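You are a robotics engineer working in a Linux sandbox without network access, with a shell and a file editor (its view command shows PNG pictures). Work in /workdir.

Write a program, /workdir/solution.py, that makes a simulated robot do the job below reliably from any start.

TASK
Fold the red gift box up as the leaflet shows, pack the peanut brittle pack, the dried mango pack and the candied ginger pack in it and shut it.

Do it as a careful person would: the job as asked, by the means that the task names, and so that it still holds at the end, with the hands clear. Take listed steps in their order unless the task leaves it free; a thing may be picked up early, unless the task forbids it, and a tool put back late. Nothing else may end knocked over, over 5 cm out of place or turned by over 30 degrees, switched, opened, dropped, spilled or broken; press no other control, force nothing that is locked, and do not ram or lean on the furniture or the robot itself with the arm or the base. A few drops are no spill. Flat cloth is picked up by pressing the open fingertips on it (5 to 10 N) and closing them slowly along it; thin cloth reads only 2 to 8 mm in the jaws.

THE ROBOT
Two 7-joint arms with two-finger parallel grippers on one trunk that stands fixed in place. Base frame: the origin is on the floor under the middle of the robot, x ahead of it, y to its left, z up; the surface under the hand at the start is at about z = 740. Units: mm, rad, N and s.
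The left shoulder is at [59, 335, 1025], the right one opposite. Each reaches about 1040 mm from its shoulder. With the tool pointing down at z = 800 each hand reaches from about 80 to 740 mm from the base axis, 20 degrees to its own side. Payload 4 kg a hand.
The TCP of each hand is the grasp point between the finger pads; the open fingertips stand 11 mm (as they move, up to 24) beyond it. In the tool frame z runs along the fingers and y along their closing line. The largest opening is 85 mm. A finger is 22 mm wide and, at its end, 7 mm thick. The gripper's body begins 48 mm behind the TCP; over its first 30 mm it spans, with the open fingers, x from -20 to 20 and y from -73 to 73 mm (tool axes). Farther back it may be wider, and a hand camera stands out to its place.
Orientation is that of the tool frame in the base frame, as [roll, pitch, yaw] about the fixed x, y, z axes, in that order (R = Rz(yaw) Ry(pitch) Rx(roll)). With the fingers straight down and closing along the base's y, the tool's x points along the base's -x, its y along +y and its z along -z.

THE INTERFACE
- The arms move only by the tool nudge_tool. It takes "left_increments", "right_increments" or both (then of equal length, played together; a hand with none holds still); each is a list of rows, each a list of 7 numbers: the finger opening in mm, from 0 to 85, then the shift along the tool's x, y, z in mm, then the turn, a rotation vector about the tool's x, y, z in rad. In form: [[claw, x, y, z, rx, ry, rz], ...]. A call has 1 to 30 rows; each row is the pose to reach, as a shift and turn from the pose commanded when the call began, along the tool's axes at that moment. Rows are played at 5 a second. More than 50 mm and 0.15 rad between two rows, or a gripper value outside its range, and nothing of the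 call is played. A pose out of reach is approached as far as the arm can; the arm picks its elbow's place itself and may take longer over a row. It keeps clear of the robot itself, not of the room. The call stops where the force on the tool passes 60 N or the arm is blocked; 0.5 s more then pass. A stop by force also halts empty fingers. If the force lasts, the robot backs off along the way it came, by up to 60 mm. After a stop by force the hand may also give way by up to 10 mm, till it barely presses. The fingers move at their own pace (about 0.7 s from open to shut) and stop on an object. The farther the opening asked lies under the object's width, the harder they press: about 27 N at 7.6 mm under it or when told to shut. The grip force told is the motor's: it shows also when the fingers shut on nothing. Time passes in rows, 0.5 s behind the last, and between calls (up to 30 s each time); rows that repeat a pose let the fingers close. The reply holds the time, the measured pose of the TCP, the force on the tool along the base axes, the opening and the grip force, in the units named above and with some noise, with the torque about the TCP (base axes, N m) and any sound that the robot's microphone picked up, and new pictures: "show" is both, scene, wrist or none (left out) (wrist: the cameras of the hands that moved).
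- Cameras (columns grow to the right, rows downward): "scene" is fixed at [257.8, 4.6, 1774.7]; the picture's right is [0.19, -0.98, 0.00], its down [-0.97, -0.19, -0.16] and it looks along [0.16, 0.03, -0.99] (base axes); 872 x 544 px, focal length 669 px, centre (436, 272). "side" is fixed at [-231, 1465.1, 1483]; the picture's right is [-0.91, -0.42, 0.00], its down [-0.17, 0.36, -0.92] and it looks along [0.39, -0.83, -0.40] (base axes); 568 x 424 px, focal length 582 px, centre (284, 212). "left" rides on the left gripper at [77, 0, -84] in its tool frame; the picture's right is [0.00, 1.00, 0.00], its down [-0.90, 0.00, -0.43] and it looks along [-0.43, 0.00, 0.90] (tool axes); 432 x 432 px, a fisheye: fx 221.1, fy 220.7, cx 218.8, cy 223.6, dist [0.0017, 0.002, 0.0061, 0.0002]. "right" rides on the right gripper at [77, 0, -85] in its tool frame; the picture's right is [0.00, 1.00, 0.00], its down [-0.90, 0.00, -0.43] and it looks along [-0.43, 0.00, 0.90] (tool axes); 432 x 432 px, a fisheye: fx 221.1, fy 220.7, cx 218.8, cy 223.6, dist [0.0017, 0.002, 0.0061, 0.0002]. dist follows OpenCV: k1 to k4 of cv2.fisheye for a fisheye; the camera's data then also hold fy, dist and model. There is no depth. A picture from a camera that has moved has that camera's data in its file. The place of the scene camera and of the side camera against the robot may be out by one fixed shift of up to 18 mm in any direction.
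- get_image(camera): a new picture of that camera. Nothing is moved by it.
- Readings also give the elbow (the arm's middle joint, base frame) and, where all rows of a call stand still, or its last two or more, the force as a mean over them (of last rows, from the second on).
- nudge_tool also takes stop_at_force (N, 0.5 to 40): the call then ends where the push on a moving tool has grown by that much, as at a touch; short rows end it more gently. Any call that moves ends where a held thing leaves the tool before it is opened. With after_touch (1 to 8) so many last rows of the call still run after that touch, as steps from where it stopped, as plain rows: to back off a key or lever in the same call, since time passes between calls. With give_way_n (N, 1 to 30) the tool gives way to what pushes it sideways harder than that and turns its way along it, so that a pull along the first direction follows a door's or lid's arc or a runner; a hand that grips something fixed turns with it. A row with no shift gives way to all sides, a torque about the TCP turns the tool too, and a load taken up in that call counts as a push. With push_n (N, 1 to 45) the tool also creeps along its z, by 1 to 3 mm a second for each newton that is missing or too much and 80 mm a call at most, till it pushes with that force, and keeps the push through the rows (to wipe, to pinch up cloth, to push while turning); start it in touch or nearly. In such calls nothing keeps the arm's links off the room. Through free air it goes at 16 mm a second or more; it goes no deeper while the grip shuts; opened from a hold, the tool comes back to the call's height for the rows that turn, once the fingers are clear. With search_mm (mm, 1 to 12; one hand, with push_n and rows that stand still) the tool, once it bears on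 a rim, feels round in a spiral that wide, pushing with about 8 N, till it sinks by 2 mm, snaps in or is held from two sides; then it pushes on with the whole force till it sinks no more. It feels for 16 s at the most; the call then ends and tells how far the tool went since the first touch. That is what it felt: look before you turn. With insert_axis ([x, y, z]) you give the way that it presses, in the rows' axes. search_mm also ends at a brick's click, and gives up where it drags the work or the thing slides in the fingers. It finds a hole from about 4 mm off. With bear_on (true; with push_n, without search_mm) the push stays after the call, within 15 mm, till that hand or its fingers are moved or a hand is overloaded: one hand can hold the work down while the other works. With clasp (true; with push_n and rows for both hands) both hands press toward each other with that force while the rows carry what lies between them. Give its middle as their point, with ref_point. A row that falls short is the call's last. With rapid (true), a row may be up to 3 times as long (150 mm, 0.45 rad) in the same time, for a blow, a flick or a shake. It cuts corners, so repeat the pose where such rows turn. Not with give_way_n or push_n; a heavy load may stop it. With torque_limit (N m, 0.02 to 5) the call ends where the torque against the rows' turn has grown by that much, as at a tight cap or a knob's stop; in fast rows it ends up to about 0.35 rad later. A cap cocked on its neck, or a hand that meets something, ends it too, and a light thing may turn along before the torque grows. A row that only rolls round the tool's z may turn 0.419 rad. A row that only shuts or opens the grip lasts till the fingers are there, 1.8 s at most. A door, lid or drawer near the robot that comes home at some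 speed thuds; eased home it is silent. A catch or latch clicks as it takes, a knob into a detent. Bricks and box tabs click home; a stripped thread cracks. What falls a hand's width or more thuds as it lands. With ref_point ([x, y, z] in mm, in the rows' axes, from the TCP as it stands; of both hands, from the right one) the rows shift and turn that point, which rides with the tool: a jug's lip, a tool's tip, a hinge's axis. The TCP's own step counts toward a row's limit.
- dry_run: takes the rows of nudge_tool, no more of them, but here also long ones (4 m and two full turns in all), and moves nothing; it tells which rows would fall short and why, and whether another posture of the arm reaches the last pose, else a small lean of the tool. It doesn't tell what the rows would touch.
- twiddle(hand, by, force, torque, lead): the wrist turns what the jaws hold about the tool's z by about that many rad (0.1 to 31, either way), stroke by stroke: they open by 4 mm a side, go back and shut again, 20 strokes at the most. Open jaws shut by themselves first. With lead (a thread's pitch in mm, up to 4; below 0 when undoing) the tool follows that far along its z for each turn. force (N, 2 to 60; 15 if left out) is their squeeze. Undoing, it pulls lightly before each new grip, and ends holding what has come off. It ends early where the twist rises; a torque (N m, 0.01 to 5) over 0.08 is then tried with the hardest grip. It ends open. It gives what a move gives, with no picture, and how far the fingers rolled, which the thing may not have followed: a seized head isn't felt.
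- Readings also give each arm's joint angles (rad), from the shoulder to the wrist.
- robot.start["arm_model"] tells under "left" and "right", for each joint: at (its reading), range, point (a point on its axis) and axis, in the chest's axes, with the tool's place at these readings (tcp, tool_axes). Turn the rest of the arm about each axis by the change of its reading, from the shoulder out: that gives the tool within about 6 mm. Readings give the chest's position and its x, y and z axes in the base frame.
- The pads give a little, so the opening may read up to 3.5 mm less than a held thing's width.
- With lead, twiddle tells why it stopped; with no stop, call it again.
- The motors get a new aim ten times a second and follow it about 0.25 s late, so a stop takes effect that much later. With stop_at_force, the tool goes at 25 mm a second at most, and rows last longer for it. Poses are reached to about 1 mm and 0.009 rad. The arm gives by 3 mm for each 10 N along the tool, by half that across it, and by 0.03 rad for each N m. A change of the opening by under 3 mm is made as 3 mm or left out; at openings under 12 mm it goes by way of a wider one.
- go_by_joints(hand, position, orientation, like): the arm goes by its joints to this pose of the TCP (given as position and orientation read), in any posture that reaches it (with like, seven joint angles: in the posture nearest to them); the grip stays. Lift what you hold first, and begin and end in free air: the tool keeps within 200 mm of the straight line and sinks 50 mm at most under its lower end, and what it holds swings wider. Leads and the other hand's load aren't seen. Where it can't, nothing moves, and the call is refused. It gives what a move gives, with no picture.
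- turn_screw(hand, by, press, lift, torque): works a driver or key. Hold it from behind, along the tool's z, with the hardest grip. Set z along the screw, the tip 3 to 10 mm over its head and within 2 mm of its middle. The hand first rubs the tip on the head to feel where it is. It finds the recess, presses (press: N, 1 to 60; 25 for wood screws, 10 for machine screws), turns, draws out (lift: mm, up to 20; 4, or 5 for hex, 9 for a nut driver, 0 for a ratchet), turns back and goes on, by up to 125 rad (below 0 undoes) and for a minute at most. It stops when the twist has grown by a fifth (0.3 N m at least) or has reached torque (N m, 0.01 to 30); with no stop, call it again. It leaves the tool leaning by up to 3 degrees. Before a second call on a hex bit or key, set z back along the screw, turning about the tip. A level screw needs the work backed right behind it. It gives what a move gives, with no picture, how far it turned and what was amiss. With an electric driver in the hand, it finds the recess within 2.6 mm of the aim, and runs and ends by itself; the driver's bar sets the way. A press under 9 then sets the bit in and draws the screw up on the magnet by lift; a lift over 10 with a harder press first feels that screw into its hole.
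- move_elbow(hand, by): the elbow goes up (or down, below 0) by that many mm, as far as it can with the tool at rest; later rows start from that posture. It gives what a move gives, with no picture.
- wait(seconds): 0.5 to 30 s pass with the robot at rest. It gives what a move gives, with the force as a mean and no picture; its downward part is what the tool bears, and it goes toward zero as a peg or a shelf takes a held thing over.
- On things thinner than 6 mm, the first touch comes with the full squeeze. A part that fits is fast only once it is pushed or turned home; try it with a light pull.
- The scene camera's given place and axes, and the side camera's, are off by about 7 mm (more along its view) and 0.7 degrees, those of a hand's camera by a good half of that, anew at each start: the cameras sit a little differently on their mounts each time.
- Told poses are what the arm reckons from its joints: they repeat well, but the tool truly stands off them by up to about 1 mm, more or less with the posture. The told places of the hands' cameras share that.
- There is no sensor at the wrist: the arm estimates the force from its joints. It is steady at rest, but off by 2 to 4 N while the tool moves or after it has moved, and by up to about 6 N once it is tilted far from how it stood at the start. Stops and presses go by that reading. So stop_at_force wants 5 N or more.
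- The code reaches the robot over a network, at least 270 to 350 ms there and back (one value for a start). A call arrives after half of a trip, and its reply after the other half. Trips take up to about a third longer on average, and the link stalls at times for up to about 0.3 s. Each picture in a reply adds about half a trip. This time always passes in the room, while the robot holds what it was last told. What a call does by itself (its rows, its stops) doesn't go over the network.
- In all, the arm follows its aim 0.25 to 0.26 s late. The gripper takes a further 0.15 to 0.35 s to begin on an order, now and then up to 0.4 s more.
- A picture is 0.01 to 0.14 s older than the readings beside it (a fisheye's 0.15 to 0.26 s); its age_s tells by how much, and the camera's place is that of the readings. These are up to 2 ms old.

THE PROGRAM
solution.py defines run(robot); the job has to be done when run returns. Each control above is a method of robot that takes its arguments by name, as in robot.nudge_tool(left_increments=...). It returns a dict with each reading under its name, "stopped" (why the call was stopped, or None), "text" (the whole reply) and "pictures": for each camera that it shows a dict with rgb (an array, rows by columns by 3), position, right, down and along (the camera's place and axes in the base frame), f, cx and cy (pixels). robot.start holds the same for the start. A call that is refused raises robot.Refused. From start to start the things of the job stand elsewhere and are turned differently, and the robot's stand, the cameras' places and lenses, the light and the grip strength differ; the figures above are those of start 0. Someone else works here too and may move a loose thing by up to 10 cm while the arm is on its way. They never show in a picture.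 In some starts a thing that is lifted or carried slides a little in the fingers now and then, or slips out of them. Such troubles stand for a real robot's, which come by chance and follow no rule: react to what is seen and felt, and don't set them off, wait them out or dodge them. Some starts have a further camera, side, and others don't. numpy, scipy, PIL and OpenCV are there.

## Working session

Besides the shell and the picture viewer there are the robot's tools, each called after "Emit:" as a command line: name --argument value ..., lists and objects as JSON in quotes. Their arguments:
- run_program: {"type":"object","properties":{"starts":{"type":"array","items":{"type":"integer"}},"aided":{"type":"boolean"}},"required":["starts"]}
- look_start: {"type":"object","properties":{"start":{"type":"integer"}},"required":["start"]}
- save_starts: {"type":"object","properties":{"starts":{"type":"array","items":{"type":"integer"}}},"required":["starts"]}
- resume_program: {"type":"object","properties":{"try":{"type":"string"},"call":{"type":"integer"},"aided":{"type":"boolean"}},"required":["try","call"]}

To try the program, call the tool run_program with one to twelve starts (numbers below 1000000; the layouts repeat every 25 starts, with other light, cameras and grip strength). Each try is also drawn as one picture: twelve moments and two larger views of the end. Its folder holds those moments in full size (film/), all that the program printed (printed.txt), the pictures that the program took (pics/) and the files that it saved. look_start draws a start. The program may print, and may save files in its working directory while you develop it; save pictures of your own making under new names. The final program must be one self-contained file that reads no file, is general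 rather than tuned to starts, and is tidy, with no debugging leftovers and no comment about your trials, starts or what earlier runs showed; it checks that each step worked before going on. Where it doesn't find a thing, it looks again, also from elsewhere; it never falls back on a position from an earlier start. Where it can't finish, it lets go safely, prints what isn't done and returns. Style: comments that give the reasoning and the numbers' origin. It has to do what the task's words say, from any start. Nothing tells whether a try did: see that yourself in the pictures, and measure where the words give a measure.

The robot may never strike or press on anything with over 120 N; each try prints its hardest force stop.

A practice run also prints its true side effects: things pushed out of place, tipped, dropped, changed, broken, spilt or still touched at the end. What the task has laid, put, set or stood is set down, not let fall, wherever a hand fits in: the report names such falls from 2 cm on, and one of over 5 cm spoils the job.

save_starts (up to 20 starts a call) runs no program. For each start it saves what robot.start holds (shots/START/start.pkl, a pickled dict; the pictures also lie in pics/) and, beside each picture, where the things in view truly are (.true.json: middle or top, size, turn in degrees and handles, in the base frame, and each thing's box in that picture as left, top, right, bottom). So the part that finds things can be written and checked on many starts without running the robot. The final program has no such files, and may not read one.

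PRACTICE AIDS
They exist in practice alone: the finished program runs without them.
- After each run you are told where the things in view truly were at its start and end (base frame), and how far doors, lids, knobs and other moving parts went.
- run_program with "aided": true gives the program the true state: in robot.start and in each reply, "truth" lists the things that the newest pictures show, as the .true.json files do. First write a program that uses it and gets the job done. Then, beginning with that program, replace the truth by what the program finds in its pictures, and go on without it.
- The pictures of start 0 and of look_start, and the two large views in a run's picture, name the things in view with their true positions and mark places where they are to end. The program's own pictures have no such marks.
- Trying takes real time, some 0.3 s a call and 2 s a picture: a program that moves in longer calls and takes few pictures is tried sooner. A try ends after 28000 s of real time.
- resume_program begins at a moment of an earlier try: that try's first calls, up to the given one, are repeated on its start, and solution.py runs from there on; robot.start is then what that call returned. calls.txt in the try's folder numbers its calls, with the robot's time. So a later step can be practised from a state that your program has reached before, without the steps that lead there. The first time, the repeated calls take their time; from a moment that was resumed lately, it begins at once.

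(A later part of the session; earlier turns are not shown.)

```bash
cd /workdir && cat src/h_pack.py
```

```text
class Packing(Folding):
    """Sets the packs side by side into the open box, with the right hand."""
    CARRY = 61                    # a carried pack's underside: just over the walls, so that it cannot fall far
    ROW = -7                      # the packs' y: 10 from the back ears and 11 from where the flap swings in
    DEPTH = 14                    # how far down a pack's sides the fingertips go
    SQUEEZE = 3                   # so much under its width holds a pack well and does not crush it
    ROUNDS = 16                   # three picks and a last look; the rest is for slips
    GAPE = 14                     # so much over its width the jaws open
    # The top edges of the open tray: its sides, its front wall and its back ears.
    RIMS = np.concatenate([grid(xs, ys, WALL + SKIN).reshape(-1, 3) for xs, ys in (
        ([-BASE_X, BASE_X], np.arange(-70, 71, 7)), (np.arange(-91, 92, 7), [RIM_Y - 3.5, RIM_Y + 3.5]),
        (np.r_[-91:-36:6, 37:92:6], [-71]))])
    load = None                   # the pack that the right hand has closed on

    def hover(self, hand, spot, side=55):
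        """The camera, 77 ahead of the fingers, goes over spot and a little aside. That can be close to the
        shoulder, so the elbow is kept up."""
        self.arms.move(hand, [np.array([spot[0] - 77, spot[1] + side, 930, 0, 0, 0, 60])] * 2)
        self.arms.untangle(hand, 0.7)

    def views_over(self, hand, spot):
        """Two views from 110 mm apart, which tell how high a pack lies."""
        views = []
        for side in (55, -55):
            self.hover(hand, spot, side)
            views.append(self.arms.view(hand))
        return views

    def left_away(self):
        away = np.array([self.box.pose[0] - 20, self.box.pose[1] + 290, 930, 0, 0, 0, 60])
        if np.abs(self.arms.aim['left'] - away).max() > 5:
            self.arms.move('left', [away])

    def lies_well(self, pack, packs):
        """Whether a pack lies flat and square in the box, clear of the flap and the back wall. One that touches
        its neighbour can seem 15 too high; but with both others seen beside it, it cannot be lying on one."""
        x, y, z = self.box.from_room(pack.top)
        beside = sum(abs(self.box.from_room(other.top)[0] - x) > Pack.WIDTH - 6 for other in packs)
        askew = abs(wrap(pack.yaw - self.box.pose[2] - 90, 180))
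        return z < pack.HEIGHT + (20 if beside == 2 else 12) and askew < 10 and abs(x) < 70 and abs(y - self.ROW) < 12

    def by_box(self, points):
        """In the box, on its walls or leaning on them."""
        return np.abs(self.box.from_room(points)[..., :2]).max(-1) < 150

    def take_stock(self):
        """Returns the packs that are in place, and the others with the views that show them."""
        arms, middle = self.arms, self.box.to_room((0, 0, 0))
        # If the survey showed no packs, the search begins in the middle of the right hand's part of the table.
        board = middle + [0, -470, 0] if self.board is None else self.board

        def by_board(points):                         # it is 240 long
            return np.linalg.norm((points - board)[..., :2], axis=-1) < 140

        def on_table(points):
            return (self.table.clearance(points) > 0) & ~self.by_box(points)

        arms.lift_off(TABLE + 105)
        self.hover('right', board)
        views = self.views_over('left', middle)
        self.look(views=views)
        known = [pack for pack in find_packs(views) if self.by_box(pack.top)]
        known += find_tumbled([view.blot(known) for view in views], self.by_box)[:3 - len(known)]
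        placed = [pack for pack in known if self.lies_well(pack, known)]
        loose, searched = [(pack, views) for pack in known if pack not in placed], []
        if loose:                                     # it takes up room that another pack would need
            return placed, loose
        # A pack that has slipped lies somewhere between the board and the box.
        for spot in (board, (board + middle) / 2, board + [-60, -110, 0], board + [50, 0, 0]):
            if len(known) >= 3:
                break
            self.left_away()
            searched.append(self.views_over('right', spot))
            for pack in find_packs(searched[-1]):
                if ((np.linalg.norm(pack.top - board) < 200 or on_table(pack.top))
                        and all(np.linalg.norm(pack.top - other.top) > 17 for other in known)):
                    known.append(pack)
                    loose.append((pack, searched[-1]))
        if len(known) < 3:                            # then the missing one shows no label
            searched = [[view.blot(known) for view in views] for views in searched]
            tumbled = [(pack, views) for views in searched for pack in
                       find_tumbled(views, on_table) + find_tumbled(views, by_board, [OnEdgeOnBoard])]
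            loose += sorted(tumbled, key=lambda found: -found[0].score)[:1]
        return placed, sorted(loose, key=lambda found: -found[0].score)[:3 - len(placed)]

    def make_place(self, placed, pack):
        """The x for the next pack. The wings come down at 80 to 88 from the middle, so the packs should lie
        within 55 of it. The jaws need 18 beside a pack as they open; so the box is filled from one side,
        and the gap that the jaws have left is closed by a push."""
        placed = [self.box.from_room(other.top)[0] for other in placed]
        if len(placed) == 2 and np.ptp(placed) > 106:
            return np.mean(placed)
        side = 1 if sum(placed) >= 0 else -1
        if placed:
            last, wanted = min(side * x for x in placed), (46, 9)[len(placed) - 1]
            if last < wanted - 5:
                def finger(x, z):                     # at the height of a pack's top its back is 14 from its middle
                    return self.at((side * (x - 14), self.ROW, z), 90 * self.box.mirror, (side * 6, 0))

                behind = max(last - Pack.WIDTH / 2 - 6, -60)
                self.arms.move('left', [finger(behind, 110), finger(behind, 34), finger(behind, 34)])
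                self.arms.move('left', [finger(behind, 10)], stop_at_force=10)
                end = finger(wanted - Pack.WIDTH / 2, 10)
                self.arms.move('left', [end, end, finger(wanted - 30, 12), finger(wanted - 30, 110)], step=12)
        # A pack on its edge stays near the others, so that it would still clear the wing if it fell over.
        return side * (46, -14, -30 if isinstance(pack, OnEdge) else -53)[len(placed)]

    def grip_pose(self, top, heading, lean, opening, roll=0):
        """The pose that holds a pack by its long sides. The hand leans along the pack; roll tips the pack
        itself about its length, toward the box frame's x."""
        axes = turn(self.box.axes[:, 0] @ [[0, 1, 0], [-1, 0, 0], [0, 0, 0]], roll)
        return tip_pose(top - axes @ [0, 0, self.DEPTH], heading, along(heading) * lean + self.box.axes[:2, 0] * roll, opening)

    def choose_grip(self, pack, x):
        """Headings at the pack and in the box, and the lean, with which the arm reaches both."""
        def merit(grip):
            start, end, lean = grip
            wrists = [top + 320 * np.r_[along(heading) * sin(lean), cos(lean)] + [0, 0, rise]     # 320 behind the pack's top
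                      for top, heading in ((pack.top, start), (self.box.to_room((x, 0, 23)), end)) for rise in (0, 60)]
            return min(spare_reach('right', np.array(wrists)).min(), 35) - abs(lean) / 3 - abs(end - start) / 90

        def headings(yaw):                            # the right wrist rolls from -140 to 210
            return [h for h in wrap(yaw, 180) + np.array([-180, 0, 180]) if -125 < h < 150]

        return max(((start, end, lean) for start in headings(pack.yaw) for end in headings(self.box.pose[2] + 90)
                    for lean in (0, 12, -12, 22, -22)), key=merit)

    def way_out(self, pack, others):
        """A pack that has slipped may lie too close to another, or to a wall, for a jaw to go down beside it.
        Returns the shortest shift that gives the jaws room, or None if they have it or there is no such shift."""
        things = np.concatenate([self.box.to_room(self.RIMS)] + [other.top_face() for other in others])
        things = things[things[:, 2] > pack.top[2] - self.DEPTH - 2]
        shifts = np.array(sorted(grid(*[np.arange(-48, 49, 4)] * 2, 0).reshape(-1, 3), key=np.linalg.norm))
        x, y, _ = np.abs((things - pack.top - shifts[:, None]) @ turn(UP, pack.yaw)).transpose(2, 0, 1)
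        # A finger is 22 x 7 at its tip, and grows by 1 for each 2 of height.
        flare = (things[:, 2] - pack.top[2] + self.DEPTH) / 2
        room = np.maximum(x - 11, y - (pack.WIDTH + self.GAPE) / 2 - 7) - flare
        if (room[0] > 0).all():
            return None
        free = ((room > 5) & ((x > pack.LENGTH / 2 - 3) | (y > pack.WIDTH / 2 - 3))).all(1)
        return shifts[free.argmax()] if free.any() else None

    def drag(self, pack, shift):
        """One finger on a pack's top takes it along with 5 N or more; the push follows it if it tips off something."""
        arms, (heading, _, lean) = self.arms, self.choose_grip(pack, 0)
        on_top = tip_pose(pack.top, heading, along(heading) * lean)
        self.left_away()
        arms.move('right', [raised(on_top, 130), raised(on_top, 20), raised(on_top, 20)])
        with suppress(Upset):                         # the touch ends the move
            arms.move('right', [raised(on_top, -15)], stop_at_force=8)
        touch = arms.aim['right']
        arms.move('right', [touch] * 4 + [touch + np.r_[shift, 0, 0, 0, 0]] * 2, step=4, push_n=8)
        dbg('dragged', arms.measured('right') - arms.aim['right'], arms.force('right'))  # DEV
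        arms.move('right', [raised(arms.aim['right'], 70)] * 2, step=25)
        dbg('raised', arms.measured('right') - arms.aim['right'])  # DEV
        arms.settle()

    def holds_pack(self):
        return abs(self.arms.reply['right_opening'] - self.load.WIDTH) < self.SQUEEZE - 0.5

    def pick(self, pack, views, others, heading, lean):
        """Takes a last look from right above, then grips the pack. Returns it as it was seen then."""
        arms, wide = self.arms, pack.WIDTH + self.GAPE
        above = self.grip_pose(pack.top + [0, 0, 70], heading, lean, wide)
        arms.move('right', [raised(above, 60), above, above])
        seen = pack.refitted([*views, arms.view('right').blot(others)])
        if seen.score < 0.6 or np.linalg.norm(seen.top - pack.top) > 14:
            raise Upset('the pack is not where it was seen')
        heading += wrap(seen.yaw - heading, 180)
        arms.move('right', [self.grip_pose(seen.top + [0, 0, 25], heading, lean, wide)] * 2, step=25)
        down = self.grip_pose(seen.top, heading, lean, wide)
        with suppress(Upset):                         # next to the board, a jaw meets that 2 before the end
            arms.move('right', [down], stop_at_force=10)
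        if np.linalg.norm(arms.aim['right'][:3] - down[:3]) > 6:
            raise Upset('a jaw has come down on something')
        self.load = seen
        arms.move('right', [np.r_[arms.aim['right'][:6], pack.WIDTH - self.SQUEEZE]] * 5)
        if not self.holds_pack():
            raise Upset('the pack is not in the fingers')
        return seen, heading

    def carry(self, pack, start, x, end, lean):
        """Straight to the box and down into it."""
        arms, height, yaw, grip = self.arms, self.CARRY + pack.HEIGHT, self.box.pose[2], pack.WIDTH - self.SQUEEZE
        # Next to a side the hand leans inward, or its knuckle would meet the wall.
        roll = -np.sign(x) * np.clip(abs(x) - 41, 0, 12)
        # A pack that lay aslant hangs so in the fingers; one that leant on a wall may reach 40 lower.
        height += 40 if self.by_box(pack.top) else abs(pack.axes[2, 0]) * pack.LENGTH / 2
        first = np.r_[pack.top[:2], max(TABLE + height, pack.top[2] + 25)]
        last = self.box.to_room((x, self.ROW, height + abs(roll) / 3))
        way = [self.grip_pose(first + (last - first) * part, start + (end - start) * part, lean, grip, roll * part ** 2)
               for part in np.linspace(0, 1, 9)]
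        arms.move('right', way[:1], step=15, carrying=True)
        arms.move('right', way[1:] + way[-1:], step=40, carrying=True)
        if not self.holds_pack():
            raise Upset('the pack has slipped out')
        # The pack may have slid in the fingers on the way, and the box may have been moved.
        views = [arms.view(hand) for hand in HANDS]
        seen = type(pack)(last, end, [roll * np.sign(self.box.axes[:2, 0] @ along(end - 90)), 0]).fitted(views[1:])
        slid = np.clip((seen.top - last)[:2] @ along(end), -25, 25) * (seen.score > 0.55)
        dbg('slid %.2f' % seen.score, seen.top - last, seen.tilt)  # DEV
        self.look(views=views)
        end += self.box.pose[2] - yaw

        def over(z):
            return self.grip_pose(self.box.to_room((x, self.ROW, z)) - np.r_[slid * along(end), 0], end, lean, grip, roll)

        arms.move('right', [over(last[2] - TABLE)], carrying=True)
        try:
            arms.move('right', [over(2 * SKIN + pack.HEIGHT + 21 * sin(abs(roll)) + 1)], carrying=True, stop_at_force=8)
        except Upset as upset:                        # it has touched down early, or slipped
            print(f'setting a pack down: {upset}')
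        pose = arms.aim['right']
        let_go, self.load = np.r_[pose[:6], pack.WIDTH + 5], None
        out = let_go - np.r_[attitude(pose[3], pose[4:6])[:, 2] * 65, 0, 0, 0, 0]
        arms.move('right', [let_go] * 5 + [out], step=15)

    @staticmethod
    def next_pack(loose):
        """A pack that lies on top of another goes first. One on its edge goes last, so that a flat one lies in the
        middle, where the box is pinned later. Else they are taken as the task names them: the peanut brittle
        lies farthest from the ginger, which has the palest wrapper."""
        palest = max((pack for pack, _ in loose), key=lambda pack: pack.paleness)
        return max(loose, key=lambda found: (found[0].top[2] - found[0].HEIGHT > TABLE + 18, not isinstance(found[0], OnEdge),
                                             np.linalg.norm(found[0].top - palest.top)))

    def pack(self):
        for _ in range(self.ROUNDS):
            try:
                self.make_room(25)
                placed, loose = self.take_stock()
                dbg('placed', [self.box.from_room(p.top).round() for p in placed], [(self.box.from_room(p.top).round(), round(p.score, 2)) for p, _ in loose])  # DEV
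                if len(placed) >= 3:
                    print('placed', [self.box.from_room(p.top).round() for p in placed])  # DEV
                    return
                if not loose:
                    raise Upset('no pack was found')
                pack, views = self.next_pack(loose)
                others = placed + [other for other, _ in loose if other is not pack]
                shift = self.way_out(pack, others)
                if shift is not None:
                    print('drag', shift)  # DEV
                    self.drag(pack, shift)
                    continue
                x = self.make_place(placed, pack)
                self.left_away()
                start, end, lean = self.choose_grip(pack, x)
                pack, start = self.pick(pack, views, others, start, lean)
                self.carry(pack, start, x, end, lean)
            except Upset as upset:
                print(f'packing: {upset}')
                self.put_down()
        raise Failed('packing')

    def put_down(self):
        """After an upset: whatever the right hand holds is lowered till it touches, and let go."""
        if self.load:
            arms = self.arms
            pose = np.r_[arms.measured('right')[:6], arms.aim['right'][6]]
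            if self.holds_pack():
                with suppress(Upset):                 # the touch ends the move
                    arms.move('right', [raised(pose, TABLE + self.load.HEIGHT + 6 - pose[2])], carrying=True, stop_at_force=8)
            wide, self.load = self.load.WIDTH + 10, None
            arms.move('right', [np.r_[arms.aim['right'][:6], wide]] * 4)
```

```bash
cd /workdir && diff dev/src_059/d_packs.py src/d_packs.py; diff dev/src_059/c_vision.py src/c_vision.py; diff dev/src_059/h_pack.py src/h_pack.py | head -220
```

```text
57a58,62
>     def top_face(self):
>         """Points all over its top, at most 7 apart."""
>         points = grid(np.linspace(-0.5, 0.5, 16) * self.LENGTH, np.linspace(-0.5, 0.5, 7) * self.WIDTH, 0)
>         return points.reshape(-1, 3) @ self.axes.T + self.top
> 
111c116
<         the last view's line of sight: on the table, on the board (8 thick) and on another pack."""
---
>         the last view's line of sight: on the table, on the board (8 thick), on another pack and on the box's walls."""
114c119
<                    for rise in (2, 8, 25)]
---
>                    for rise in (2, 8, 25, 50)]
125a131,134
>     @staticmethod
>     def mask(view):
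>         return view.wrapper
> 
127c136
<         return cv2.blur(view.wrapper * np.float32(255), (3, 3))
---
>         return cv2.blur(self.mask(view) * np.float32(255), (3, 3))
137a147,154
> class OnEdgeOnBoard(OnEdge):
>     """The board has a wrapper's colour, so there the outline is that of the speckles."""
> 
>     @staticmethod
>     def mask(view):
>         return view.speckled
> 
> 
177,178c194,195
< def find_tumbled(views, allowed, known):
<     """A pack without a label, in a list of one or none. allowed(points): where it may be; known: the other packs."""
---
> def find_tumbled(views, allowed, kinds=(OnEdge, UpsideDown)):
>     """A pack without a label, in a list of one or none. allowed(points): where it may be."""
180,185c197,198
<     cells = grid(*(np.arange(c - 250, c + 250, 2.0) for c in below[:2]), TABLE + 15)
<     for pack in known:                                # wiped out, or they would pass for a part of its outline
<         block = np.array([grid([-55, 0, 55], [-23, 23], z) for z in (0, -Pack.HEIGHT)]).reshape(-1, 3) @ pack.axes.T + pack.top
<         for view in views:
<             cv2.fillConvexPoly(view.wrapper, cv2.convexHull(view.pixels(block).round().astype(np.int32)), 0)
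<     plan = np.min([view.sample(view.wrapper, cells) for view in views], axis=0) * allowed(cells)
---
>     cells = grid(*(np.arange(c - 250, c + 250, 2.0) for c in below[:2]), TABLE + 28)
>     plan = np.min([view.sample(kinds[0].mask(view), cells) for view in views], axis=0) * allowed(cells)
194c207
<                      for kind in (OnEdge, UpsideDown)]
---
>                      for kind in kinds]
20a21
>         self.speckled = self.wrapper & self.rough(np.log(b))
22a24,39
> 
>     @staticmethod
>     def rough(shade):
>         """Where the shade varies by 1 % within a few pixels. In blue the wrappers do, but not the board or its edges."""
>         fine = np.abs(cv2.GaussianBlur(shade, (0, 0), 0.7) - cv2.GaussianBlur(shade, (0, 0), 2.4)) > 0.01
>         spread = cv2.dilate(cv2.medianBlur(fine.astype(np.uint8), 9), np.ones((7, 7)))
>         return cv2.erode(spread, np.ones((13, 13)))   # the blurs reach 3 pixels beyond the thing
> 
>     def blot(self, packs):
>         """Wipes these packs out of the masks, or they would pass for a part of their neighbour's outline."""
>         for pack in packs:
>             block = np.array([grid([-55, 0, 55], [-23, 23], z) for z in (0, -pack.HEIGHT)]).reshape(-1, 3)
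>             hull = cv2.convexHull(self.pixels(block @ pack.axes.T + pack.top).round().astype(np.int32))
>             for mask in (self.wrapper, self.speckled):
>                 cv2.fillConvexPoly(mask, hull, 0)
>         return self
8a9,14
>     ROUNDS = 16                   # three picks and a last look; the rest is for slips
>     GAPE = 14                     # so much over its width the jaws open
>     # The top edges of the open tray: its sides, its front wall and its back ears.
>     RIMS = np.concatenate([grid(xs, ys, WALL + SKIN).reshape(-1, 3) for xs, ys in (
>         ([-BASE_X, BASE_X], np.arange(-70, 71, 7)), (np.arange(-91, 92, 7), [RIM_Y - 3.5, RIM_Y + 3.5]),
>         (np.r_[-91:-36:6, 37:92:6], [-71]))])
30,31c36,37
<     def lies_well(self, pack, inside):
<         """Whether a pack lies flat and square in the box, clear of where the flap comes down. One that touches
---
>     def lies_well(self, pack, packs):
>         """Whether a pack lies flat and square in the box, clear of the flap and the back wall. One that touches
34c40
<         beside = sum(abs(self.box.from_room(other.top)[0] - x) > Pack.WIDTH - 6 for other in inside)
---
>         beside = sum(abs(self.box.from_room(other.top)[0] - x) > Pack.WIDTH - 6 for other in packs)
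36c42
<         return z < pack.HEIGHT + (20 if beside == 2 else 12) and askew < 10 and abs(x) < 70 and y < self.ROW + 12
---
>         return z < pack.HEIGHT + (20 if beside == 2 else 12) and askew < 10 and abs(x) < 70 and abs(y - self.ROW) < 12
38,39c44,46
<     def in_box(self, points):
<         return np.abs(self.box.from_room(points)[..., :2]).max(-1) < 115
---
>     def by_box(self, points):
>         """In the box, on its walls or leaning on them."""
>         return np.abs(self.box.from_room(points)[..., :2]).max(-1) < 150
42c49
<         """Returns the x of the packs that are in place, and the others with the views that show them."""
---
>         """Returns the packs that are in place, and the others with the views that show them."""
45a53,59
> 
>         def by_board(points):                         # it is 240 long
>             return np.linalg.norm((points - board)[..., :2], axis=-1) < 140
> 
>         def on_table(points):
>             return (self.table.clearance(points) > 0) & ~self.by_box(points)
> 
50,53c64,67
<         inside = [pack for pack in find_packs(views) if self.in_box(pack.top)]
<         inside += find_tumbled(views, self.in_box, inside)[:3 - len(inside)]
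<         placed = sorted(self.box.from_room(pack.top)[0] for pack in inside if self.lies_well(pack, inside))
<         loose, searched = [(pack, views) for pack in inside if not self.lies_well(pack, inside)], []
---
>         known = [pack for pack in find_packs(views) if self.by_box(pack.top)]
>         known += find_tumbled([view.blot(known) for view in views], self.by_box)[:3 - len(known)]
>         placed = [pack for pack in known if self.lies_well(pack, known)]
>         loose, searched = [(pack, views) for pack in known if pack not in placed], []
58c72
<             if len(placed + loose) >= 3:
---
>             if len(known) >= 3:
62,68c76,85
<             loose += [(pack, searched[-1]) for pack in find_packs(searched[-1])
<                       if (np.linalg.norm(pack.top - board) < 200 or self.table.clearance(pack.top) > 0)
<                       and all(np.linalg.norm(pack.top - other.top) > 17 for other in inside + [p for p, _ in loose])]
<         if not loose:                                 # then the missing one shows no label
<             loose = [(pack, views) for views in searched for pack in
<                      find_tumbled(views, lambda points: (self.table.clearance(points) > 0) & ~self.in_box(points), [])]
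<             return placed, sorted(loose, key=lambda found: -found[0].score)[:1]
---
>             for pack in find_packs(searched[-1]):
>                 if ((np.linalg.norm(pack.top - board) < 200 or on_table(pack.top))
>                         and all(np.linalg.norm(pack.top - other.top) > 17 for other in known)):
>                     known.append(pack)
>                     loose.append((pack, searched[-1]))
>         if len(known) < 3:                            # then the missing one shows no label
>             searched = [[view.blot(known) for view in views] for views in searched]
>             tumbled = [(pack, views) for views in searched for pack in
>                        find_tumbled(views, on_table) + find_tumbled(views, by_board, [OnEdgeOnBoard])]
>             loose += sorted(tumbled, key=lambda found: -found[0].score)[:1]
75c92,93
<         if len(placed) == 2 and placed[1] - placed[0] > 106:
---
>         placed = [self.box.from_room(other.top)[0] for other in placed]
>         if len(placed) == 2 and np.ptp(placed) > 106:
111a130,159
>     def way_out(self, pack, others):
>         """A pack that has slipped may lie too close to another, or to a wall, for a jaw to go down beside it.
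>         Returns the shortest shift that gives the jaws room, or None if they have it or there is no such shift."""
>         things = np.concatenate([self.box.to_room(self.RIMS)] + [other.top_face() for other in others])
>         things = things[things[:, 2] > pack.top[2] - self.DEPTH - 2]
>         shifts = np.array(sorted(grid(*[np.arange(-48, 49, 4)] * 2, 0).reshape(-1, 3), key=np.linalg.norm))
>         x, y, _ = np.abs((things - pack.top - shifts[:, None]) @ turn(UP, pack.yaw)).transpose(2, 0, 1)
>         # A finger is 22 x 7 at its tip, and grows by 1 for each 2 of height.
>         flare = (things[:, 2] - pack.top[2] + self.DEPTH) / 2
>         room = np.maximum(x - 11, y - (pack.WIDTH + self.GAPE) / 2 - 7) - flare
>         if (room[0] > 0).all():
>             return None
>         free = ((room > 5) & ((x > pack.LENGTH / 2 - 3) | (y > pack.WIDTH / 2 - 3))).all(1)
>         return shifts[free.argmax()] if free.any() else None
> 
>     def drag(self, pack, shift):
>         """One finger on a pack's top takes it along with 5 N or more; the push follows it if it tips off something."""
>         arms, (heading, _, lean) = self.arms, self.choose_grip(pack, 0)
>         on_top = tip_pose(pack.top, heading, along(heading) * lean)
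>         self.left_away()
>         arms.move('right', [raised(on_top, 130), raised(on_top, 20), raised(on_top, 20)])
>         with suppress(Upset):                         # the touch ends the move
>             arms.move('right', [raised(on_top, -15)], stop_at_force=8)
>         touch = arms.aim['right']
>         arms.move('right', [touch] * 4 + [touch + np.r_[shift, 0, 0, 0, 0]] * 2, step=4, push_n=8)
>         dbg('dragged', arms.measured('right') - arms.aim['right'], arms.force('right'))  # DEV
>         arms.move('right', [raised(arms.aim['right'], 70)] * 2, step=25)
>         dbg('raised', arms.measured('right') - arms.aim['right'])  # DEV
>         arms.settle()
> 
115c163
<     def pick(self, pack, views, heading, lean):
---
>     def pick(self, pack, views, others, heading, lean):
117c165
<         arms, wide = self.arms, pack.WIDTH + 14
---
>         arms, wide = self.arms, pack.WIDTH + self.GAPE
120c168
<         seen = pack.refitted([*views, arms.view('right')])
---
>         seen = pack.refitted([*views, arms.view('right').blot(others)])
125c173,177
<         arms.move('right', [self.grip_pose(seen.top, heading, lean, wide)], stop_at_force=10)
---
>         down = self.grip_pose(seen.top, heading, lean, wide)
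>         with suppress(Upset):                         # next to the board, a jaw meets that 2 before the end
>             arms.move('right', [down], stop_at_force=10)
>         if np.linalg.norm(arms.aim['right'][:3] - down[:3]) > 6:
>             raise Upset('a jaw has come down on something')
127c179
<         arms.move('right', [self.grip_pose(seen.top, heading, lean, pack.WIDTH - self.SQUEEZE)] * 5)
---
>         arms.move('right', [np.r_[arms.aim['right'][:6], pack.WIDTH - self.SQUEEZE]] * 5)
136a189,190
>         # A pack that lay aslant hangs so in the fingers; one that leant on a wall may reach 40 lower.
>         height += 40 if self.by_box(pack.top) else abs(pack.axes[2, 0]) * pack.LENGTH / 2
165a220,228
>     @staticmethod
>     def next_pack(loose):
>         """A pack that lies on top of another goes first. One on its edge goes last, so that a flat one lies in the
>         middle, where the box is pinned later. Else they are taken as the task names them: the peanut brittle
>         lies farthest from the ginger, which has the palest wrapper."""
>         palest = max((pack for pack, _ in loose), key=lambda pack: pack.paleness)
>         return max(loose, key=lambda found: (found[0].top[2] - found[0].HEIGHT > TABLE + 18, not isinstance(found[0], OnEdge),
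>                                              np.linalg.norm(found[0].top - palest.top)))
> 
167c230
<         for _ in range(10):
---
>         for _ in range(self.ROUNDS):
171c234
<                 dbg('placed', np.array(placed), [(self.box.from_room(p.top).round(), round(p.score, 2)) for p, _ in loose])  # DEV
---
>                 dbg('placed', [self.box.from_room(p.top).round() for p in placed], [(self.box.from_room(p.top).round(), round(p.score, 2)) for p, _ in loose])  # DEV
173c236
<                     print('placed', np.array(placed))  # DEV
---
>                     print('placed', [self.box.from_room(p.top).round() for p in placed])  # DEV
177,181c240,246
<                 # A pack that lies on top of another goes first. Else they are taken as the task names them:
<                 # the peanut brittle lies farthest from the ginger, which has the palest wrapper.
<                 palest = max((pack for pack, _ in loose), key=lambda pack: pack.paleness)
<                 pack, views = max(loose, key=lambda found: (found[0].top[2] > TABLE + 38,
<                                                             np.linalg.norm(found[0].top - palest.top)))
---
>                 pack, views = self.next_pack(loose)
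>                 others = placed + [other for other, _ in loose if other is not pack]
>                 shift = self.way_out(pack, others)
>                 if shift is not None:
>                     print('drag', shift)  # DEV
>                     self.drag(pack, shift)
>                     continue
185c250
<                 pack, start = self.pick(pack, views, start, lean)
---
>                 pack, start = self.pick(pack, views, others, start, lean)
```

```bash
cd /workdir && cat src/a_head.py src/c_vision.py; cat scratch/dd.py; cat dev/exp5.py; cat dev/wrap.py
```

```text
"""Folds the red gift box, packs the three packs into it and shuts it. Units: mm, N, degrees.

The box is a model of hinged panels whose outline is fitted to the hand cameras' pictures. That gives
its place and the angle of every crease, so each fold is aimed by a look, checked by another, and
done again if it has not taken. One hand pins the card while the other folds it.
"""
import re
from contextlib import suppress

import cv2
import numpy as np
from scipy.optimize import least_squares
from scipy.spatial.transform import Rotation

HANDS = ('left', 'right')
TABLE = 740.0                     # height of the table top, as given with the robot
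UP = np.array([0.0, 0.0, 1.0])


class Upset(Exception):
    """A move was stopped or things are not as they were seen: look again and begin the step anew."""


class Failed(Exception):
    """A step did not work, even when it was tried again."""


def sin(angle):
    return np.sin(np.radians(angle))


def cos(angle):
    return np.cos(np.radians(angle))


def turn(axis, angle):
    return Rotation.from_rotvec(np.radians(angle) * np.asarray(axis, float)).as_matrix()


def wrap(angle, period=360):
    return (angle + period / 2) % period - period / 2


# ---------------------------------------------------------------------------- seeing
class View:
    """A hand camera's picture, sorted into red card and green table."""

    def __init__(self, picture, mount):
        self.picture, self.mount = picture, mount      # mount: the camera's error, shared by its views
        self.rgb = picture['rgb'].astype(np.float32)
        # The cameras darken the darks; with 60 added, colour ratios are about the same in light and shade.
        r, g, b = np.moveaxis(cv2.GaussianBlur(self.rgb, (0, 0), 0.7) + 60, 2, 0)
        warm, blue = np.log(r / g), np.log(b / g)
        # The card has warm 0.45 to 0.85 and blue -0.2 to 0; the limits on blue shut out pink and orange things.
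        self.red = (warm > 0.35) & (blue > -0.27) & (blue < 0.03)
        self.green = (warm < -0.06) & (blue < -0.03)
        if self.green.any():      # under a colour cast grey things pass too, but most of it is table
            self.green &= np.hypot(warm - np.median(warm[self.green]), blue - np.median(blue[self.green])) < 0.08
        # The card's cut edges are brown.
        self.card = (cv2.dilate(self.red.astype(np.uint8), np.ones((13, 13))) > 0) & (warm > 0.05) & (blue < 0.03)
        # Whatever else is bright, and white to orange, may be a pack.
        self.wrapper = cv2.medianBlur(((warm > -0.04) & (r > 160) & ~self.red).astype(np.uint8), 5)
        self.speckled = self.wrapper & self.rough(np.log(b))
        self.edge = self.rays(self.edge_pixels(r - g))
        self.inside, self.outside = (self.rays(self.samples(mask)) for mask in (self.red, self.green))

    @staticmethod
    def rough(shade):
        """Where the shade varies by 1 % within a few pixels. In blue the wrappers do, but not the board or its edges."""
        fine = np.abs(cv2.GaussianBlur(shade, (0, 0), 0.7) - cv2.GaussianBlur(shade, (0, 0), 2.4)) > 0.01
        spread = cv2.dilate(cv2.medianBlur(fine.astype(np.uint8), 9), np.ones((7, 7)))
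        return cv2.erode(spread, np.ones((13, 13)))   # the blurs reach 3 pixels beyond the thing

    def blot(self, packs):
        """Wipes these packs out of the masks, or they would pass for a part of their neighbour's outline."""
        for pack in packs:
            block = np.array([grid([-55, 0, 55], [-23, 23], z) for z in (0, -pack.HEIGHT)]).reshape(-1, 3)
            hull = cv2.convexHull(self.pixels(block @ pack.axes.T + pack.top).round().astype(np.int32))
            for mask in (self.wrapper, self.speckled):
                cv2.fillConvexPoly(mask, hull, 0)
        return self

    def edge_pixels(self, signal):
        """Where card meets table: halfway between the two colours as they are close by."""
        middle, both = 0, True
        for mask in (self.card, self.green):
            core = cv2.erode(mask.astype(np.float32), np.ones((3, 3)))
            weight = cv2.blur(core, (9, 9))
            middle = middle + cv2.blur(signal * core, (9, 9)) / np.maximum(weight, 1e-3) / 2
            both = both & (weight > 0.1)
        level = np.where(both, signal - middle, np.nan)
        found = []
        for step, a, b in (((1, 0), level[:, :-1], level[:, 1:]), ((0, 1), level[:-1], level[1:])):
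            v, u = np.nonzero(a * b < 0)
            found.append(np.c_[u, v] + np.outer(a[v, u] / (a[v, u] - b[v, u]), step))
        found = np.concatenate(found)
        return found[::len(found) // 400 + 1]

    @staticmethod
    def samples(mask, step=12):
        v, u = np.nonzero(cv2.erode(mask.astype(np.uint8), np.ones((7, 7)))[::step, ::step])
        return np.c_[u, v] * float(step)

    def distort(self, angle):
        return angle * np.polyval([*self.picture['dist'][::-1], 1], angle ** 2)

    def rays(self, pixels):
        p = self.picture
        xy = (pixels - [p['cx'], p['cy']]) / [p['f'], p['fy']]
        radius, table = np.linalg.norm(xy, axis=1) + 1e-9, np.linspace(0, 1.6, 400)
        angle = np.interp(radius, self.distort(table), table)
        return np.c_[xy * (np.sin(angle) / radius)[:, None], np.cos(angle)]

    def to_camera(self, points):
        p = self.picture
        told = (points - p['position']) @ np.array([p['right'], p['down'], p['along']]).T
        return (told - self.mount[:3]) @ turn(self.mount[3:], 1)

    def pixels(self, points):
        p, c = self.picture, self.to_camera(points)
        radius = np.hypot(c[..., 0], c[..., 1]) + 1e-9
        scale = self.distort(np.arctan2(radius, c[..., 2])) / radius
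        return c[..., :2] * scale[..., None] * [p['f'], p['fy']] + [p['cx'], p['cy']]

    def sample(self, image, points):
        """What image (as large as the picture) holds at a grid of points in the room."""
        return cv2.remap(image.astype(np.float32), self.pixels(points).astype(np.float32), None, cv2.INTER_LINEAR)

    def off_outline(self, faces, rays):
        """How many pixels each ray passes outside (+) or inside (-) the outline of these faces."""
        corners = self.to_camera(faces)
        normals = np.cross(corners, np.roll(corners, -1, axis=1))
        normals /= np.linalg.norm(normals, axis=2, keepdims=True) + 1e-9
        normals *= -np.sign((normals[:, :1] * corners.mean(1, keepdims=True)).sum(2, keepdims=True))
        return (normals @ rays.T).max(1).min(0) * self.picture['f']

    def misfit(self, faces):
        """Edges must lie on the outline, red inside it and green outside."""
        off = self.off_outline(faces, np.concatenate([self.edge, self.inside, self.outside]))
        edge, red, green = np.split(off, np.cumsum([len(self.edge), len(self.inside)]))
        return np.r_[edge, np.maximum(red, 0), np.minimum(green, 0)]


class Box:
    """Where the box stands and how far each crease is bent."""

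    def __init__(self, x, y, yaw, mirror=1, angles=None):
        # The blank is symmetric, so one with its lid to the left is taken as the mirror image.
        self.pose, self.mirror = np.array([x, y, yaw], float), mirror
        self.angles = dict(angles or dict.fromkeys(CREASES, 0.0))

    def copy(self):
        return Box(*self.pose, self.mirror, self.angles)

    @property
    def axes(self):
        return turn(UP, self.pose[2]) * [1, self.mirror, 1]

    def to_room(self, points):
        return np.asarray(points, float) @ self.axes.T + [*self.pose[:2], TABLE]

    def from_room(self, points):
        return (np.asarray(points, float) - [*self.pose[:2], TABLE]) @ self.axes

    def misfit(self, views):
        faces = self.to_room(folded(self.angles))
        return np.concatenate([view.misfit(faces) for view in views])

    def cost(self, views):
        """Mean misfit, of which a wholly wrong sample gives 1."""
        return np.minimum(self.misfit(views) ** 2 / 9, 1).mean()

    def fitted(self, views, creases=(), mounts=(), scales=(8, 2, 0.7)):
        """A copy moved to match the views. The named creases and the given camera mounts are fitted too."""
        box = self.copy()
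        first = np.concatenate([self.pose, [self.angles[c] for c in creases], np.zeros(6 * len(mounts))])
        # How far each value may be off beforehand; it only matters for what the views leave open.
        spread = np.concatenate([[5, 5, 3], [8] * len(creases), [1.5, 1.5, 1.5, 0.15, 0.15, 0.15] * len(mounts)])

        def residuals(change, scale):
            values = first + change * spread
            box.pose = values[:3]
            box.angles.update(zip(creases, values[3:]))
            for mount, error in zip(mounts, values[3 + len(creases):].reshape(-1, 6)):
                mount[:] = error
            off = box.misfit(views)
            # Cauchy weights: stray red (the leaflet's drawings) and stray edges count for little.
            return np.r_[np.sign(off) * scale * np.sqrt(np.log1p((off / scale) ** 2)), change - 1]

        first, change = first - spread, np.ones(len(first))      # counting from 1 gives the solver a scale
        for scale in scales:
            change = least_squares(residuals, change, args=(scale,), method='lm', ftol=1e-3, diff_step=1e-3).x
        residuals(change, 1)
        return box


def on_plane(view, rays, height):
    """Where rays meet a level plane; those that point upward are left out."""
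    origin = view.to_camera(np.zeros(3))
    axes = view.to_camera(np.eye(3)) - origin
    eye, directions = -axes @ origin, rays @ axes.T
    directions = directions[directions[:, 2] < -0.2]
    return eye + directions * ((height - eye[2]) / directions[:, 2:])


def search_box(views, guesses):
    """The best fit to be had from these guesses, each laid over the red that the views show."""
    seen = np.concatenate([on_plane(view, view.edge, TABLE) for view in views])
    if len(seen) < 50:
        return None
    tries = []
    for guess in guesses:
        box = guess.copy()
        box.pose[:2] += seen[:, :2].mean(0) - box.to_room(folded(box.angles)).mean((0, 1))[:2]
        tries.append(box.fitted(views, scales=(20, 5)))
    return min(tries, key=lambda box: box.cost(views)).fitted(views)

"""helpers for the pictures of a dev run"""
import sys,pickle,glob,os,cv2,numpy as np
exec(''.join(open(f).read() for f in sorted(glob.glob('/workdir/src/[a-d]*.py'))))
np.set_printoptions(precision=1,suppress=True,linewidth=170)
class Dev:
    def __init__(s,run):
        s.D=pickle.load(open('/workdir/runs/%s/data.pkl'%run,'rb')); s.P={p['n']:p for p in s.D['pics']}
    def view(s,n):
        p=s.P[n]; return View({**p['pic'],'rgb':cv2.imdecode(p['pic']['rgb'],1)},s.D['mounts'][p['cam']])
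    def truth(s,n): return {t['name'].split()[0]:t for t in s.P[n]['truth'] or [] if t['name'].endswith('pack') or 'board' in t['name']}
    def pairs(s,cam):
        L=[n for n,p in s.P.items() if p['cam']==cam]; pos=lambda n:np.array(s.P[n]['pic']['position'])
        return [(a,b) for a,b in zip(L,L[1:]) if b-a<=3 and abs(pos(a)[2]-1014)<4 and abs(pos(b)[2]-1014)<4 and abs(pos(a)[1]-pos(b)[1]-110)<4 and abs(pos(a)[0]-pos(b)[0])<4]
def show(p): return '%s%s y%.0f t%s %.2f'%(type(p).__name__[-5:],p.top.round().astype(int).tolist(),p.yaw,p.tilt.round().astype(int).tolist(),p.score)
def showt(T): return ' | '.join('%s %s %.0f t%.0f'%(k[:3],np.array(t['centre']).round().astype(int).tolist(),t['yaw'],t.get('tilt',0)) for k,t in T.items() if k!='sweets')
# drop tests: the pack is let go on purpose near another pack, or on the way over the rim
_carry=Packing.carry; _stock=Packing.take_stock; dropped=[]
NO=int(re.search(r'start(\d+)',os.getcwd()).group(1)); rng=np.random.default_rng(NO+SEED)
def take_stock(s):
    placed,loose=_stock(s); T={k.split()[0]:t for k,t in s.arms.robot.fresh.items() if k.endswith('pack')}; out=[]
    if not T: print('c%d stock: none in view'%s.arms.robot.n)
    for k,t in T.items():
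        top=np.array(t['centre'])+[0,0,21 if 45<t.get('tilt',0)<135 else 10]; near=min(placed+[p for p,_ in loose],key=lambda p:np.linalg.norm(p.top-top),default=None)
        txt='%s%s t%.0f'%(k[0],s.box.from_room(t['centre']).round().astype(int).tolist() if s.by_box(top) else ' z%.0f'%(t['centre'][2]-TABLE),t.get('tilt',0))
        if near is None or np.linalg.norm(near.top-top)>30: txt+=' MISSED'
        else:
            e=(near.top-top)@turn(UP,t['yaw']); txt+=' '+{'Pack':'P','UpsideDown':'U','OnEdge':'E','OnEdgeOnBoard':'B'}[type(near).__name__]+'*'*(near in placed)+'%.2f'%near.score
            if np.abs(e).max()>4 or abs(wrap(near.yaw-t['yaw'],180))>4: txt+=' e%s y%.0f'%(e.round().astype(int).tolist(),wrap(near.yaw-t['yaw'],180))
        out.append(txt)
    print('c%d'%s.arms.robot.n,len(placed),len(loose),' | '.join(out))
    s.seen=[p for p,_ in loose]; return placed,loose
def carry(s,pack,start,x,end,lean):
    arms=s.arms; others=[p for p in s.seen if np.linalg.norm(p.top-pack.top)>15 and p.top[2]<TABLE+36]; grip=pack.WIDTH-s.SQUEEZE; z=TABLE+s.CARRY+pack.HEIGHT
    if len(dropped)>=DROPS or type(pack) is not Pack or s.by_box(pack.top) or (NEAR=='pack' and not others): return _carry(s,pack,start,x,end,lean)
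    first=np.r_[pack.top[:2],max(z,pack.top[2]+25)]
    if NEAR=='pack':
        o=others[rng.integers(len(others))]; goal=o.top+o.axes@[rng.uniform(-30,30),rng.choice([-1,1])*rng.uniform(15,45),0]; hd=start+wrap(o.yaw-start,180)+rng.uniform(-15,15)
    else:
        last=s.box.to_room((x,s.ROW,0)); part=1-rng.uniform(35,125)/np.linalg.norm((last-first)[:2]); goal=first+(last-first)*part; hd=start+(end-start)*part
    goal=np.r_[goal[:2],z]; dropped.append(goal)
    arms.move('right',[s.grip_pose(first,start,lean,grip)],step=15,carrying=True)
    arms.move('right',[s.grip_pose(goal,hd,lean,grip)]*2,step=40,carrying=True)
    arms.move('right',[s.grip_pose(goal,hd,lean,grip+12)]*4)
    raise Upset('DROP')
Packing.carry=carry; Packing.take_stock=take_stock; Packing.ROUNDS=18
def experiment(job):
    if NEAR=='pack':
        job.survey(); Workplace.make_room=lambda *a:None; return 'pack'
    return RESUME[1] if RESUME else 'survey'

# ================= dev wrapper =================
import builtins, os, pickle, time, traceback
np.set_printoptions(precision=1, suppress=True, linewidth=170)
def print(*a,**k):
    a=[re.sub('; the commanded.*|np.float64|array','',str(q)) for q in a]
    with open('log.txt','a') as f: builtins.print(*a,file=f,**k)
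def dbg(*a):
    with open('dbg.txt','a') as f: builtins.print(*a,file=f)
SHORT={'far':'F','near':'N','side':'s','front':'f','back':'b','ear':'e','wall':'w','lid':'L','wing':'wg','flap':'fl','top':'t','inner':'i'}
def short(n): return ''.join(SHORT.get(w,w) for w in n.split())
class Spy:
    def __init__(s,robot):
        s.r=robot; s.start=robot.start; s.Refused=robot.Refused; s.n=0; s.fresh={}; s.pics=[]; s.looks=[]; s.elbow=(0,''); s.clock=robot.start['clock']
    def __getattr__(s,name):
        f=getattr(s.r,name)
        def g(**k):
            r=f(**k); s.n+=1; s.clock=r.get('clock',s.clock)
            if r.get('pictures'):
                for t in r.get('truth',[]) or []: s.fresh[t['name'].replace('red gift box ','')]=t
                for c,p in r['pictures'].items(): s.pics.append(dict(n=s.n,cam=c,pic={**p,'rgb':cv2.imencode('.png',p['rgb'])[1]},truth=r.get('truth')))
            extra=[l for l in r['text'].split('\n') if l.startswith('heard') or 'out of reach' in l or 'leant' in l]
            who=[q.name for q in traceback.extract_stack() if q.name not in ('g','go','move','act','<lambda>')][-1]
            if 'left_elbow' in r and name!='get_image':
                with open('joints.txt','a') as fj: builtins.print(s.n,who,*[(h[0],np.round(r[h+'_position']).astype(int).tolist(),np.round(r[h+'_joint angles'],1).tolist(),np.round(r[h+'_elbow']).astype(int).tolist()) for h in HANDS],file=fj)
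            if 'left_elbow' in r: s.elbow=max(s.elbow,(r['left_elbow'][1],who))
            if extra: print('  TEXT c%d'%s.n,who,re.sub('approached as far as the arm can: row \\d+ |\\(1 is at the shoulder\\)','',' | '.join(extra))[:110])
            if r.get('stopped'):
                print('  STOP c%d'%s.n,who,r['stopped'][15:75])
                if 'held thing' not in r['stopped']: dbg('STOP c%d'%s.n,r['text'])
            return r
        return g
def true_state(job):
    T=job.arms.robot.fresh; m=job.box.mirror; ang={}
    for k,t in T.items():
        if 'now' in t:
            n=k.replace('lid wing','wing').replace('lid flap','flap').replace('left','far' if m>0 else 'near').replace('right','near' if m>0 else 'far')
            ang[n]=t['now']
    pts=[]
    for n,p in (('left side',(91.5*m,0)),('right side',(-91.5*m,0)),('front wall',(0,74.1)),('back wall',(0,-74.1))):
        if n in T and 'pivot' in T[n]: pts.append((p,job.box.from_room(T[n]['pivot'])[:2]))
    e=None
    if len(pts)>=3:
        A=np.array([p[0] for p in pts],float); Bq=np.array([p[1] for p in pts],float); a=A-A.mean(0); q=Bq-Bq.mean(0)
        e=np.r_[Bq.mean(0)-A.mean(0),np.degrees(np.arctan2((a[:,0]*q[:,1]-a[:,1]*q[:,0]).sum(),(a*q).sum()))]
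    elif 'red gift box' in T: e=job.box.from_room(T['red gift box']['centre'])[:2]
    return e,ang
_look=Workplace.look
def look(s,*o,**k):
    spy=s.arms.robot; V=k.get('views')
    if not V: spy.fresh={}; V=[s.arms.view(h) for h in HANDS]
    before=s.box.copy(); spy.looks.append(dict(n=spy.n,pose=before.pose,mirror=before.mirror,angles=before.angles,outcomes=o))
    try: moved=_look(s,*o,views=V)
    except Upset: print('  LOOK FAILED c%d'%spy.n); raise
    e,ang=true_state(s); said=s.__dict__.setdefault('said',{}); out=[]
    for n in CREASES:
        a=s.box.angles[n]; t=ang.get(n)
        if abs(a-said.get(n,(0,0))[0])>6 or (t is not None and abs(t-said.get(n,(0,0))[1])>4):
            said[n]=(a,a if t is None else t); out.append('%s=%.0f'%(short(n),a)+('' if t is None else '/%.0f'%t))
    c=s.box.cost(V); line=' c%d t%.0f cost%.2f mv%.0f'%(spy.n,spy.clock,c,moved)+('' if e is None else ' e'+','.join('%.1f'%v for v in e))+' '+' '.join(out)
    dbg(line)
    if o or c>0.12 or moved>5 or (e is not None and np.abs(e).max()>2.5): print(line)
    return moved
Workplace.look=look
def peek(s,tag,hand=None):
    spy=s.arms.robot; spy.fresh={}
    for h in HANDS: spy.get_image(camera=h)
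    e,ang=true_state(s); said=s.__dict__.setdefault('peeked',{}); out=[]
    for n,t in ang.items():
        if abs(t-said.get(n,0))>1.5: said[n]=t; out.append('%s=%.0f'%(short(n),t))
    print('  .',tag,'c%d'%spy.n,'e',e,'tilt',spy.fresh.get('red gift box',{}).get('tilt'),*[('F',(s.arms.force(h)@s.box.axes).round().astype(int).tolist(),s.lag(h).round().astype(int).tolist()) for h in ([hand] if hand else (s.front,s.back))],' '.join(out))
Workplace.peek=peek
def checkpoint(job,name):
    spy=job.arms.robot
    st={k:v for k,v in job.__dict__.items() if k not in ('arms','box','table')}
    pickle.dump(dict(n=spy.n,st=st,box=job.box and (job.box.pose,job.box.mirror,job.box.angles),table=job.table and job.table.__dict__,aim=job.arms.aim,mounts=job.arms.mounts),open('ck_%s.pkl'%name,'wb'))
    with open('cks.txt','a') as f: builtins.print(name,spy.n,'t%.0f'%spy.clock,file=f)
_slide=Workplace.slide
def slide(s,change): print(' slide',s.box.pose,change,'slack %.0f'%s.slack(s.box.pose[None,:2],s.box.pose[2])[0]); _slide(s,change)
Workplace.slide=slide
def jump(job,run,call):
    """state after the look that ended at this call of that run"""
    no=re.search(r'start(\d+)',os.getcwd()).group(1); D=pickle.load(open('/workdir/runs/%s_start%s/data.pkl'%(run,no),'rb'))
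    L=[l for l in D['looks'] if l['n']>call][0]; job.box=Box(*L['pose'],L['mirror'],L['angles']); job.arms.robot.n=call
    for h in HANDS: job.arms.aim[h][3]=job.box.pose[2]; job.arms.aim[h]=job.arms.measured(h); job.arms.aim[h][6]=0
def run(robot):
    spy=Spy(robot); job=Job(spy); steps=job.steps(); names=[f.__name__ for f in steps]; k=0
    if RESUME:
        no=re.search(r'start(\d+)',os.getcwd()).group(1)
        d=pickle.load(open('/workdir/runs/%s_start%s/ck_%s.pkl'%(RESUME[0],no,RESUME[1]),'rb')); k=names.index(RESUME[1])
        job.__dict__.update(d['st']); job.box=Box(*d['box'][0],d['box'][1],d['box'][2]); job.table=TableMap.__new__(TableMap); job.table.__dict__.update(d['table'])
        job.arms.aim,job.arms.mounts,spy.n=d['aim'],d['mounts'],d['n']
        job.table.__dict__.setdefault('left_end',790)
    try:
        if 'experiment' in globals(): k=names.index(experiment(job))
        for f in steps[k:]:
            checkpoint(job,f.__name__)
            if f.__name__==UNTIL: break
            f()
            if f.__name__=='survey': print('box',job.box.pose,job.box.mirror,'board',job.board,'e',true_state(job)[0],'slack %.0f'%job.slack(job.box.pose[None,:2],job.box.pose[2])[0])
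        else: print('DONE')
    except Exception as ex:
        print('FAILED',repr(ex)[:200]) if isinstance(ex,(Failed,Upset)) else print(traceback.format_exc()[-700:])
    print('end c%d t%.0f'%(spy.n,spy.clock),'elbow',spy.elbow,'end',job.table and job.table.left_end)
    pickle.dump(dict(pics=spy.pics,mounts=job.arms.mounts,looks=getattr(spy,'looks',[])),open('data.pkl','wb'))
```

```bash
cd /workdir && ls runs | sed 's/_start.*//' | sort | uniq -c | tail -20; for r in runs/06[0-9]*; do echo $r $(ls $r | tr '\n' ' '); done; cat scratch/evtumb.py; cat scratch/dpics.py; nproc
```

```text
      1 045
      1 046
      8 047
      1 048
      1 049
      8 050
      1 051
      1 052
      6 053
      8 054
      1 055
      1 056
     10 057
      1 058
     10 059
      1 060
      1 061
      1 062
      4 063
      4 064
runs/060_start215 calls.txt ck_close_box.pkl cks.txt data.pkl dbg.txt film film.png joints.txt log.txt pics printed.txt solution.py
runs/061_start215 calls.txt ck_close_box.pkl cks.txt data.pkl film film.png joints.txt log.txt pics printed.txt solution.py
runs/062_start215 calls.txt ck_pack.pkl cks.txt data.pkl dbg.txt film film.png joints.txt log.txt pics printed.txt solution.py
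runs/063_start205 calls.txt ck_pack.pkl data.pkl film film.png joints.txt log.txt pics printed.txt solution.py
runs/063_start209 calls.txt ck_pack.pkl data.pkl film film.png joints.txt log.txt pics printed.txt solution.py
runs/063_start214 calls.txt ck_pack.pkl data.pkl film film.png joints.txt log.txt pics printed.txt solution.py
runs/063_start217 calls.txt ck_pack.pkl data.pkl film film.png joints.txt log.txt pics printed.txt solution.py
runs/064_start205 calls.txt ck_fold_back_wall.pkl ck_pack.pkl cks.txt data.pkl dbg.txt film film.png joints.txt log.txt pics printed.txt solution.py
runs/064_start209 calls.txt ck_pack.pkl cks.txt data.pkl dbg.txt film film.png joints.txt log.txt pics printed.txt solution.py
runs/064_start214 calls.txt ck_pack.pkl cks.txt data.pkl dbg.txt film film.png joints.txt log.txt pics printed.txt solution.py
runs/064_start217 calls.txt ck_pack.pkl cks.txt data.pkl dbg.txt film film.png joints.txt log.txt pics printed.txt solution.py
import sys,os; sys.path.insert(0,'/workdir/scratch')
from ov import *
import time
np.set_printoptions(precision=1,suppress=True,linewidth=150)
for run in [r.split('/')[-1] for a in sys.argv[1:] for r in sorted(glob.glob('/workdir/runs/'+a))]:
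    D=load(run); ck=dict(l.split()[:2] for l in open(f'/workdir/runs/{run}/cks.txt'))
    if 'pack' not in ck: continue
    d=pickle.load(open(f'/workdir/runs/{run}/ck_pack.pkl','rb')); table=TableMap.__new__(TableMap); table.__dict__.update(d['table'])
    P=[p for p in D['pics'] if int(ck['pack'])<p['n']<int(ck.get('close_box',9999))][:40]; n=0
    for a,b in zip(P,P[1:]):
        d=np.subtract(a['pic']['position'],b['pic']['position'])
        if a['cam']!=b['cam'] or abs(d[1]-110)>6 or abs(d[0])>6: continue
        V=[View(p['pic'],D['mounts'][p['cam']]) for p in (a,b)]; F=find_packs(V); t0=time.time(); G=find_tumbled(V,lambda p:table.clearance(p)>0,F); n+=1
        for g in G:
            T={t['name']:t for t in b['truth'] if 'pack' in t['name']}; t=min(T.values(),key=lambda t:np.linalg.norm(g.top-t['centre']))
            print(run,b['n'],type(g).__name__,g.top-[0,0,g.HEIGHT/2]-t['centre'],'yaw %.0f'%wrap(g.yaw-t['yaw'],180),g.tilt,'%.2f'%g.score,'t%.1f'%(time.time()-t0),t['name'][:5],t.get('tilt'))
    print(run,n,'pairs')
import sys,pickle,cv2,numpy as np
D=pickle.load(open('runs/%s/data.pkl'%sys.argv[1],'rb')); want=[int(a) for a in sys.argv[2].split(',')] if len(sys.argv)>2 else None
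if want is None:
    print(' '.join('%d%s'%(p['n'],p['cam'][0]) for p in D['pics']))
else:
    ims=[]
    for p in D['pics']:
        if p['n'] in want:
            im=cv2.imdecode(p['pic']['rgb'],1)[...,::-1].copy()[:340,20:412]; cv2.putText(im,'%d%s'%(p['n'],p['cam'][0]),(3,16),0,0.6,(0,255,255),2); ims.append(im)
    c=min(4,len(ims))
    while len(ims)%c: ims.append(ims[0]*0)
    cv2.imwrite('scratch/m.png',np.vstack([np.hstack(ims[i:i+c]) for i in range(0,len(ims),c)]))
2
```

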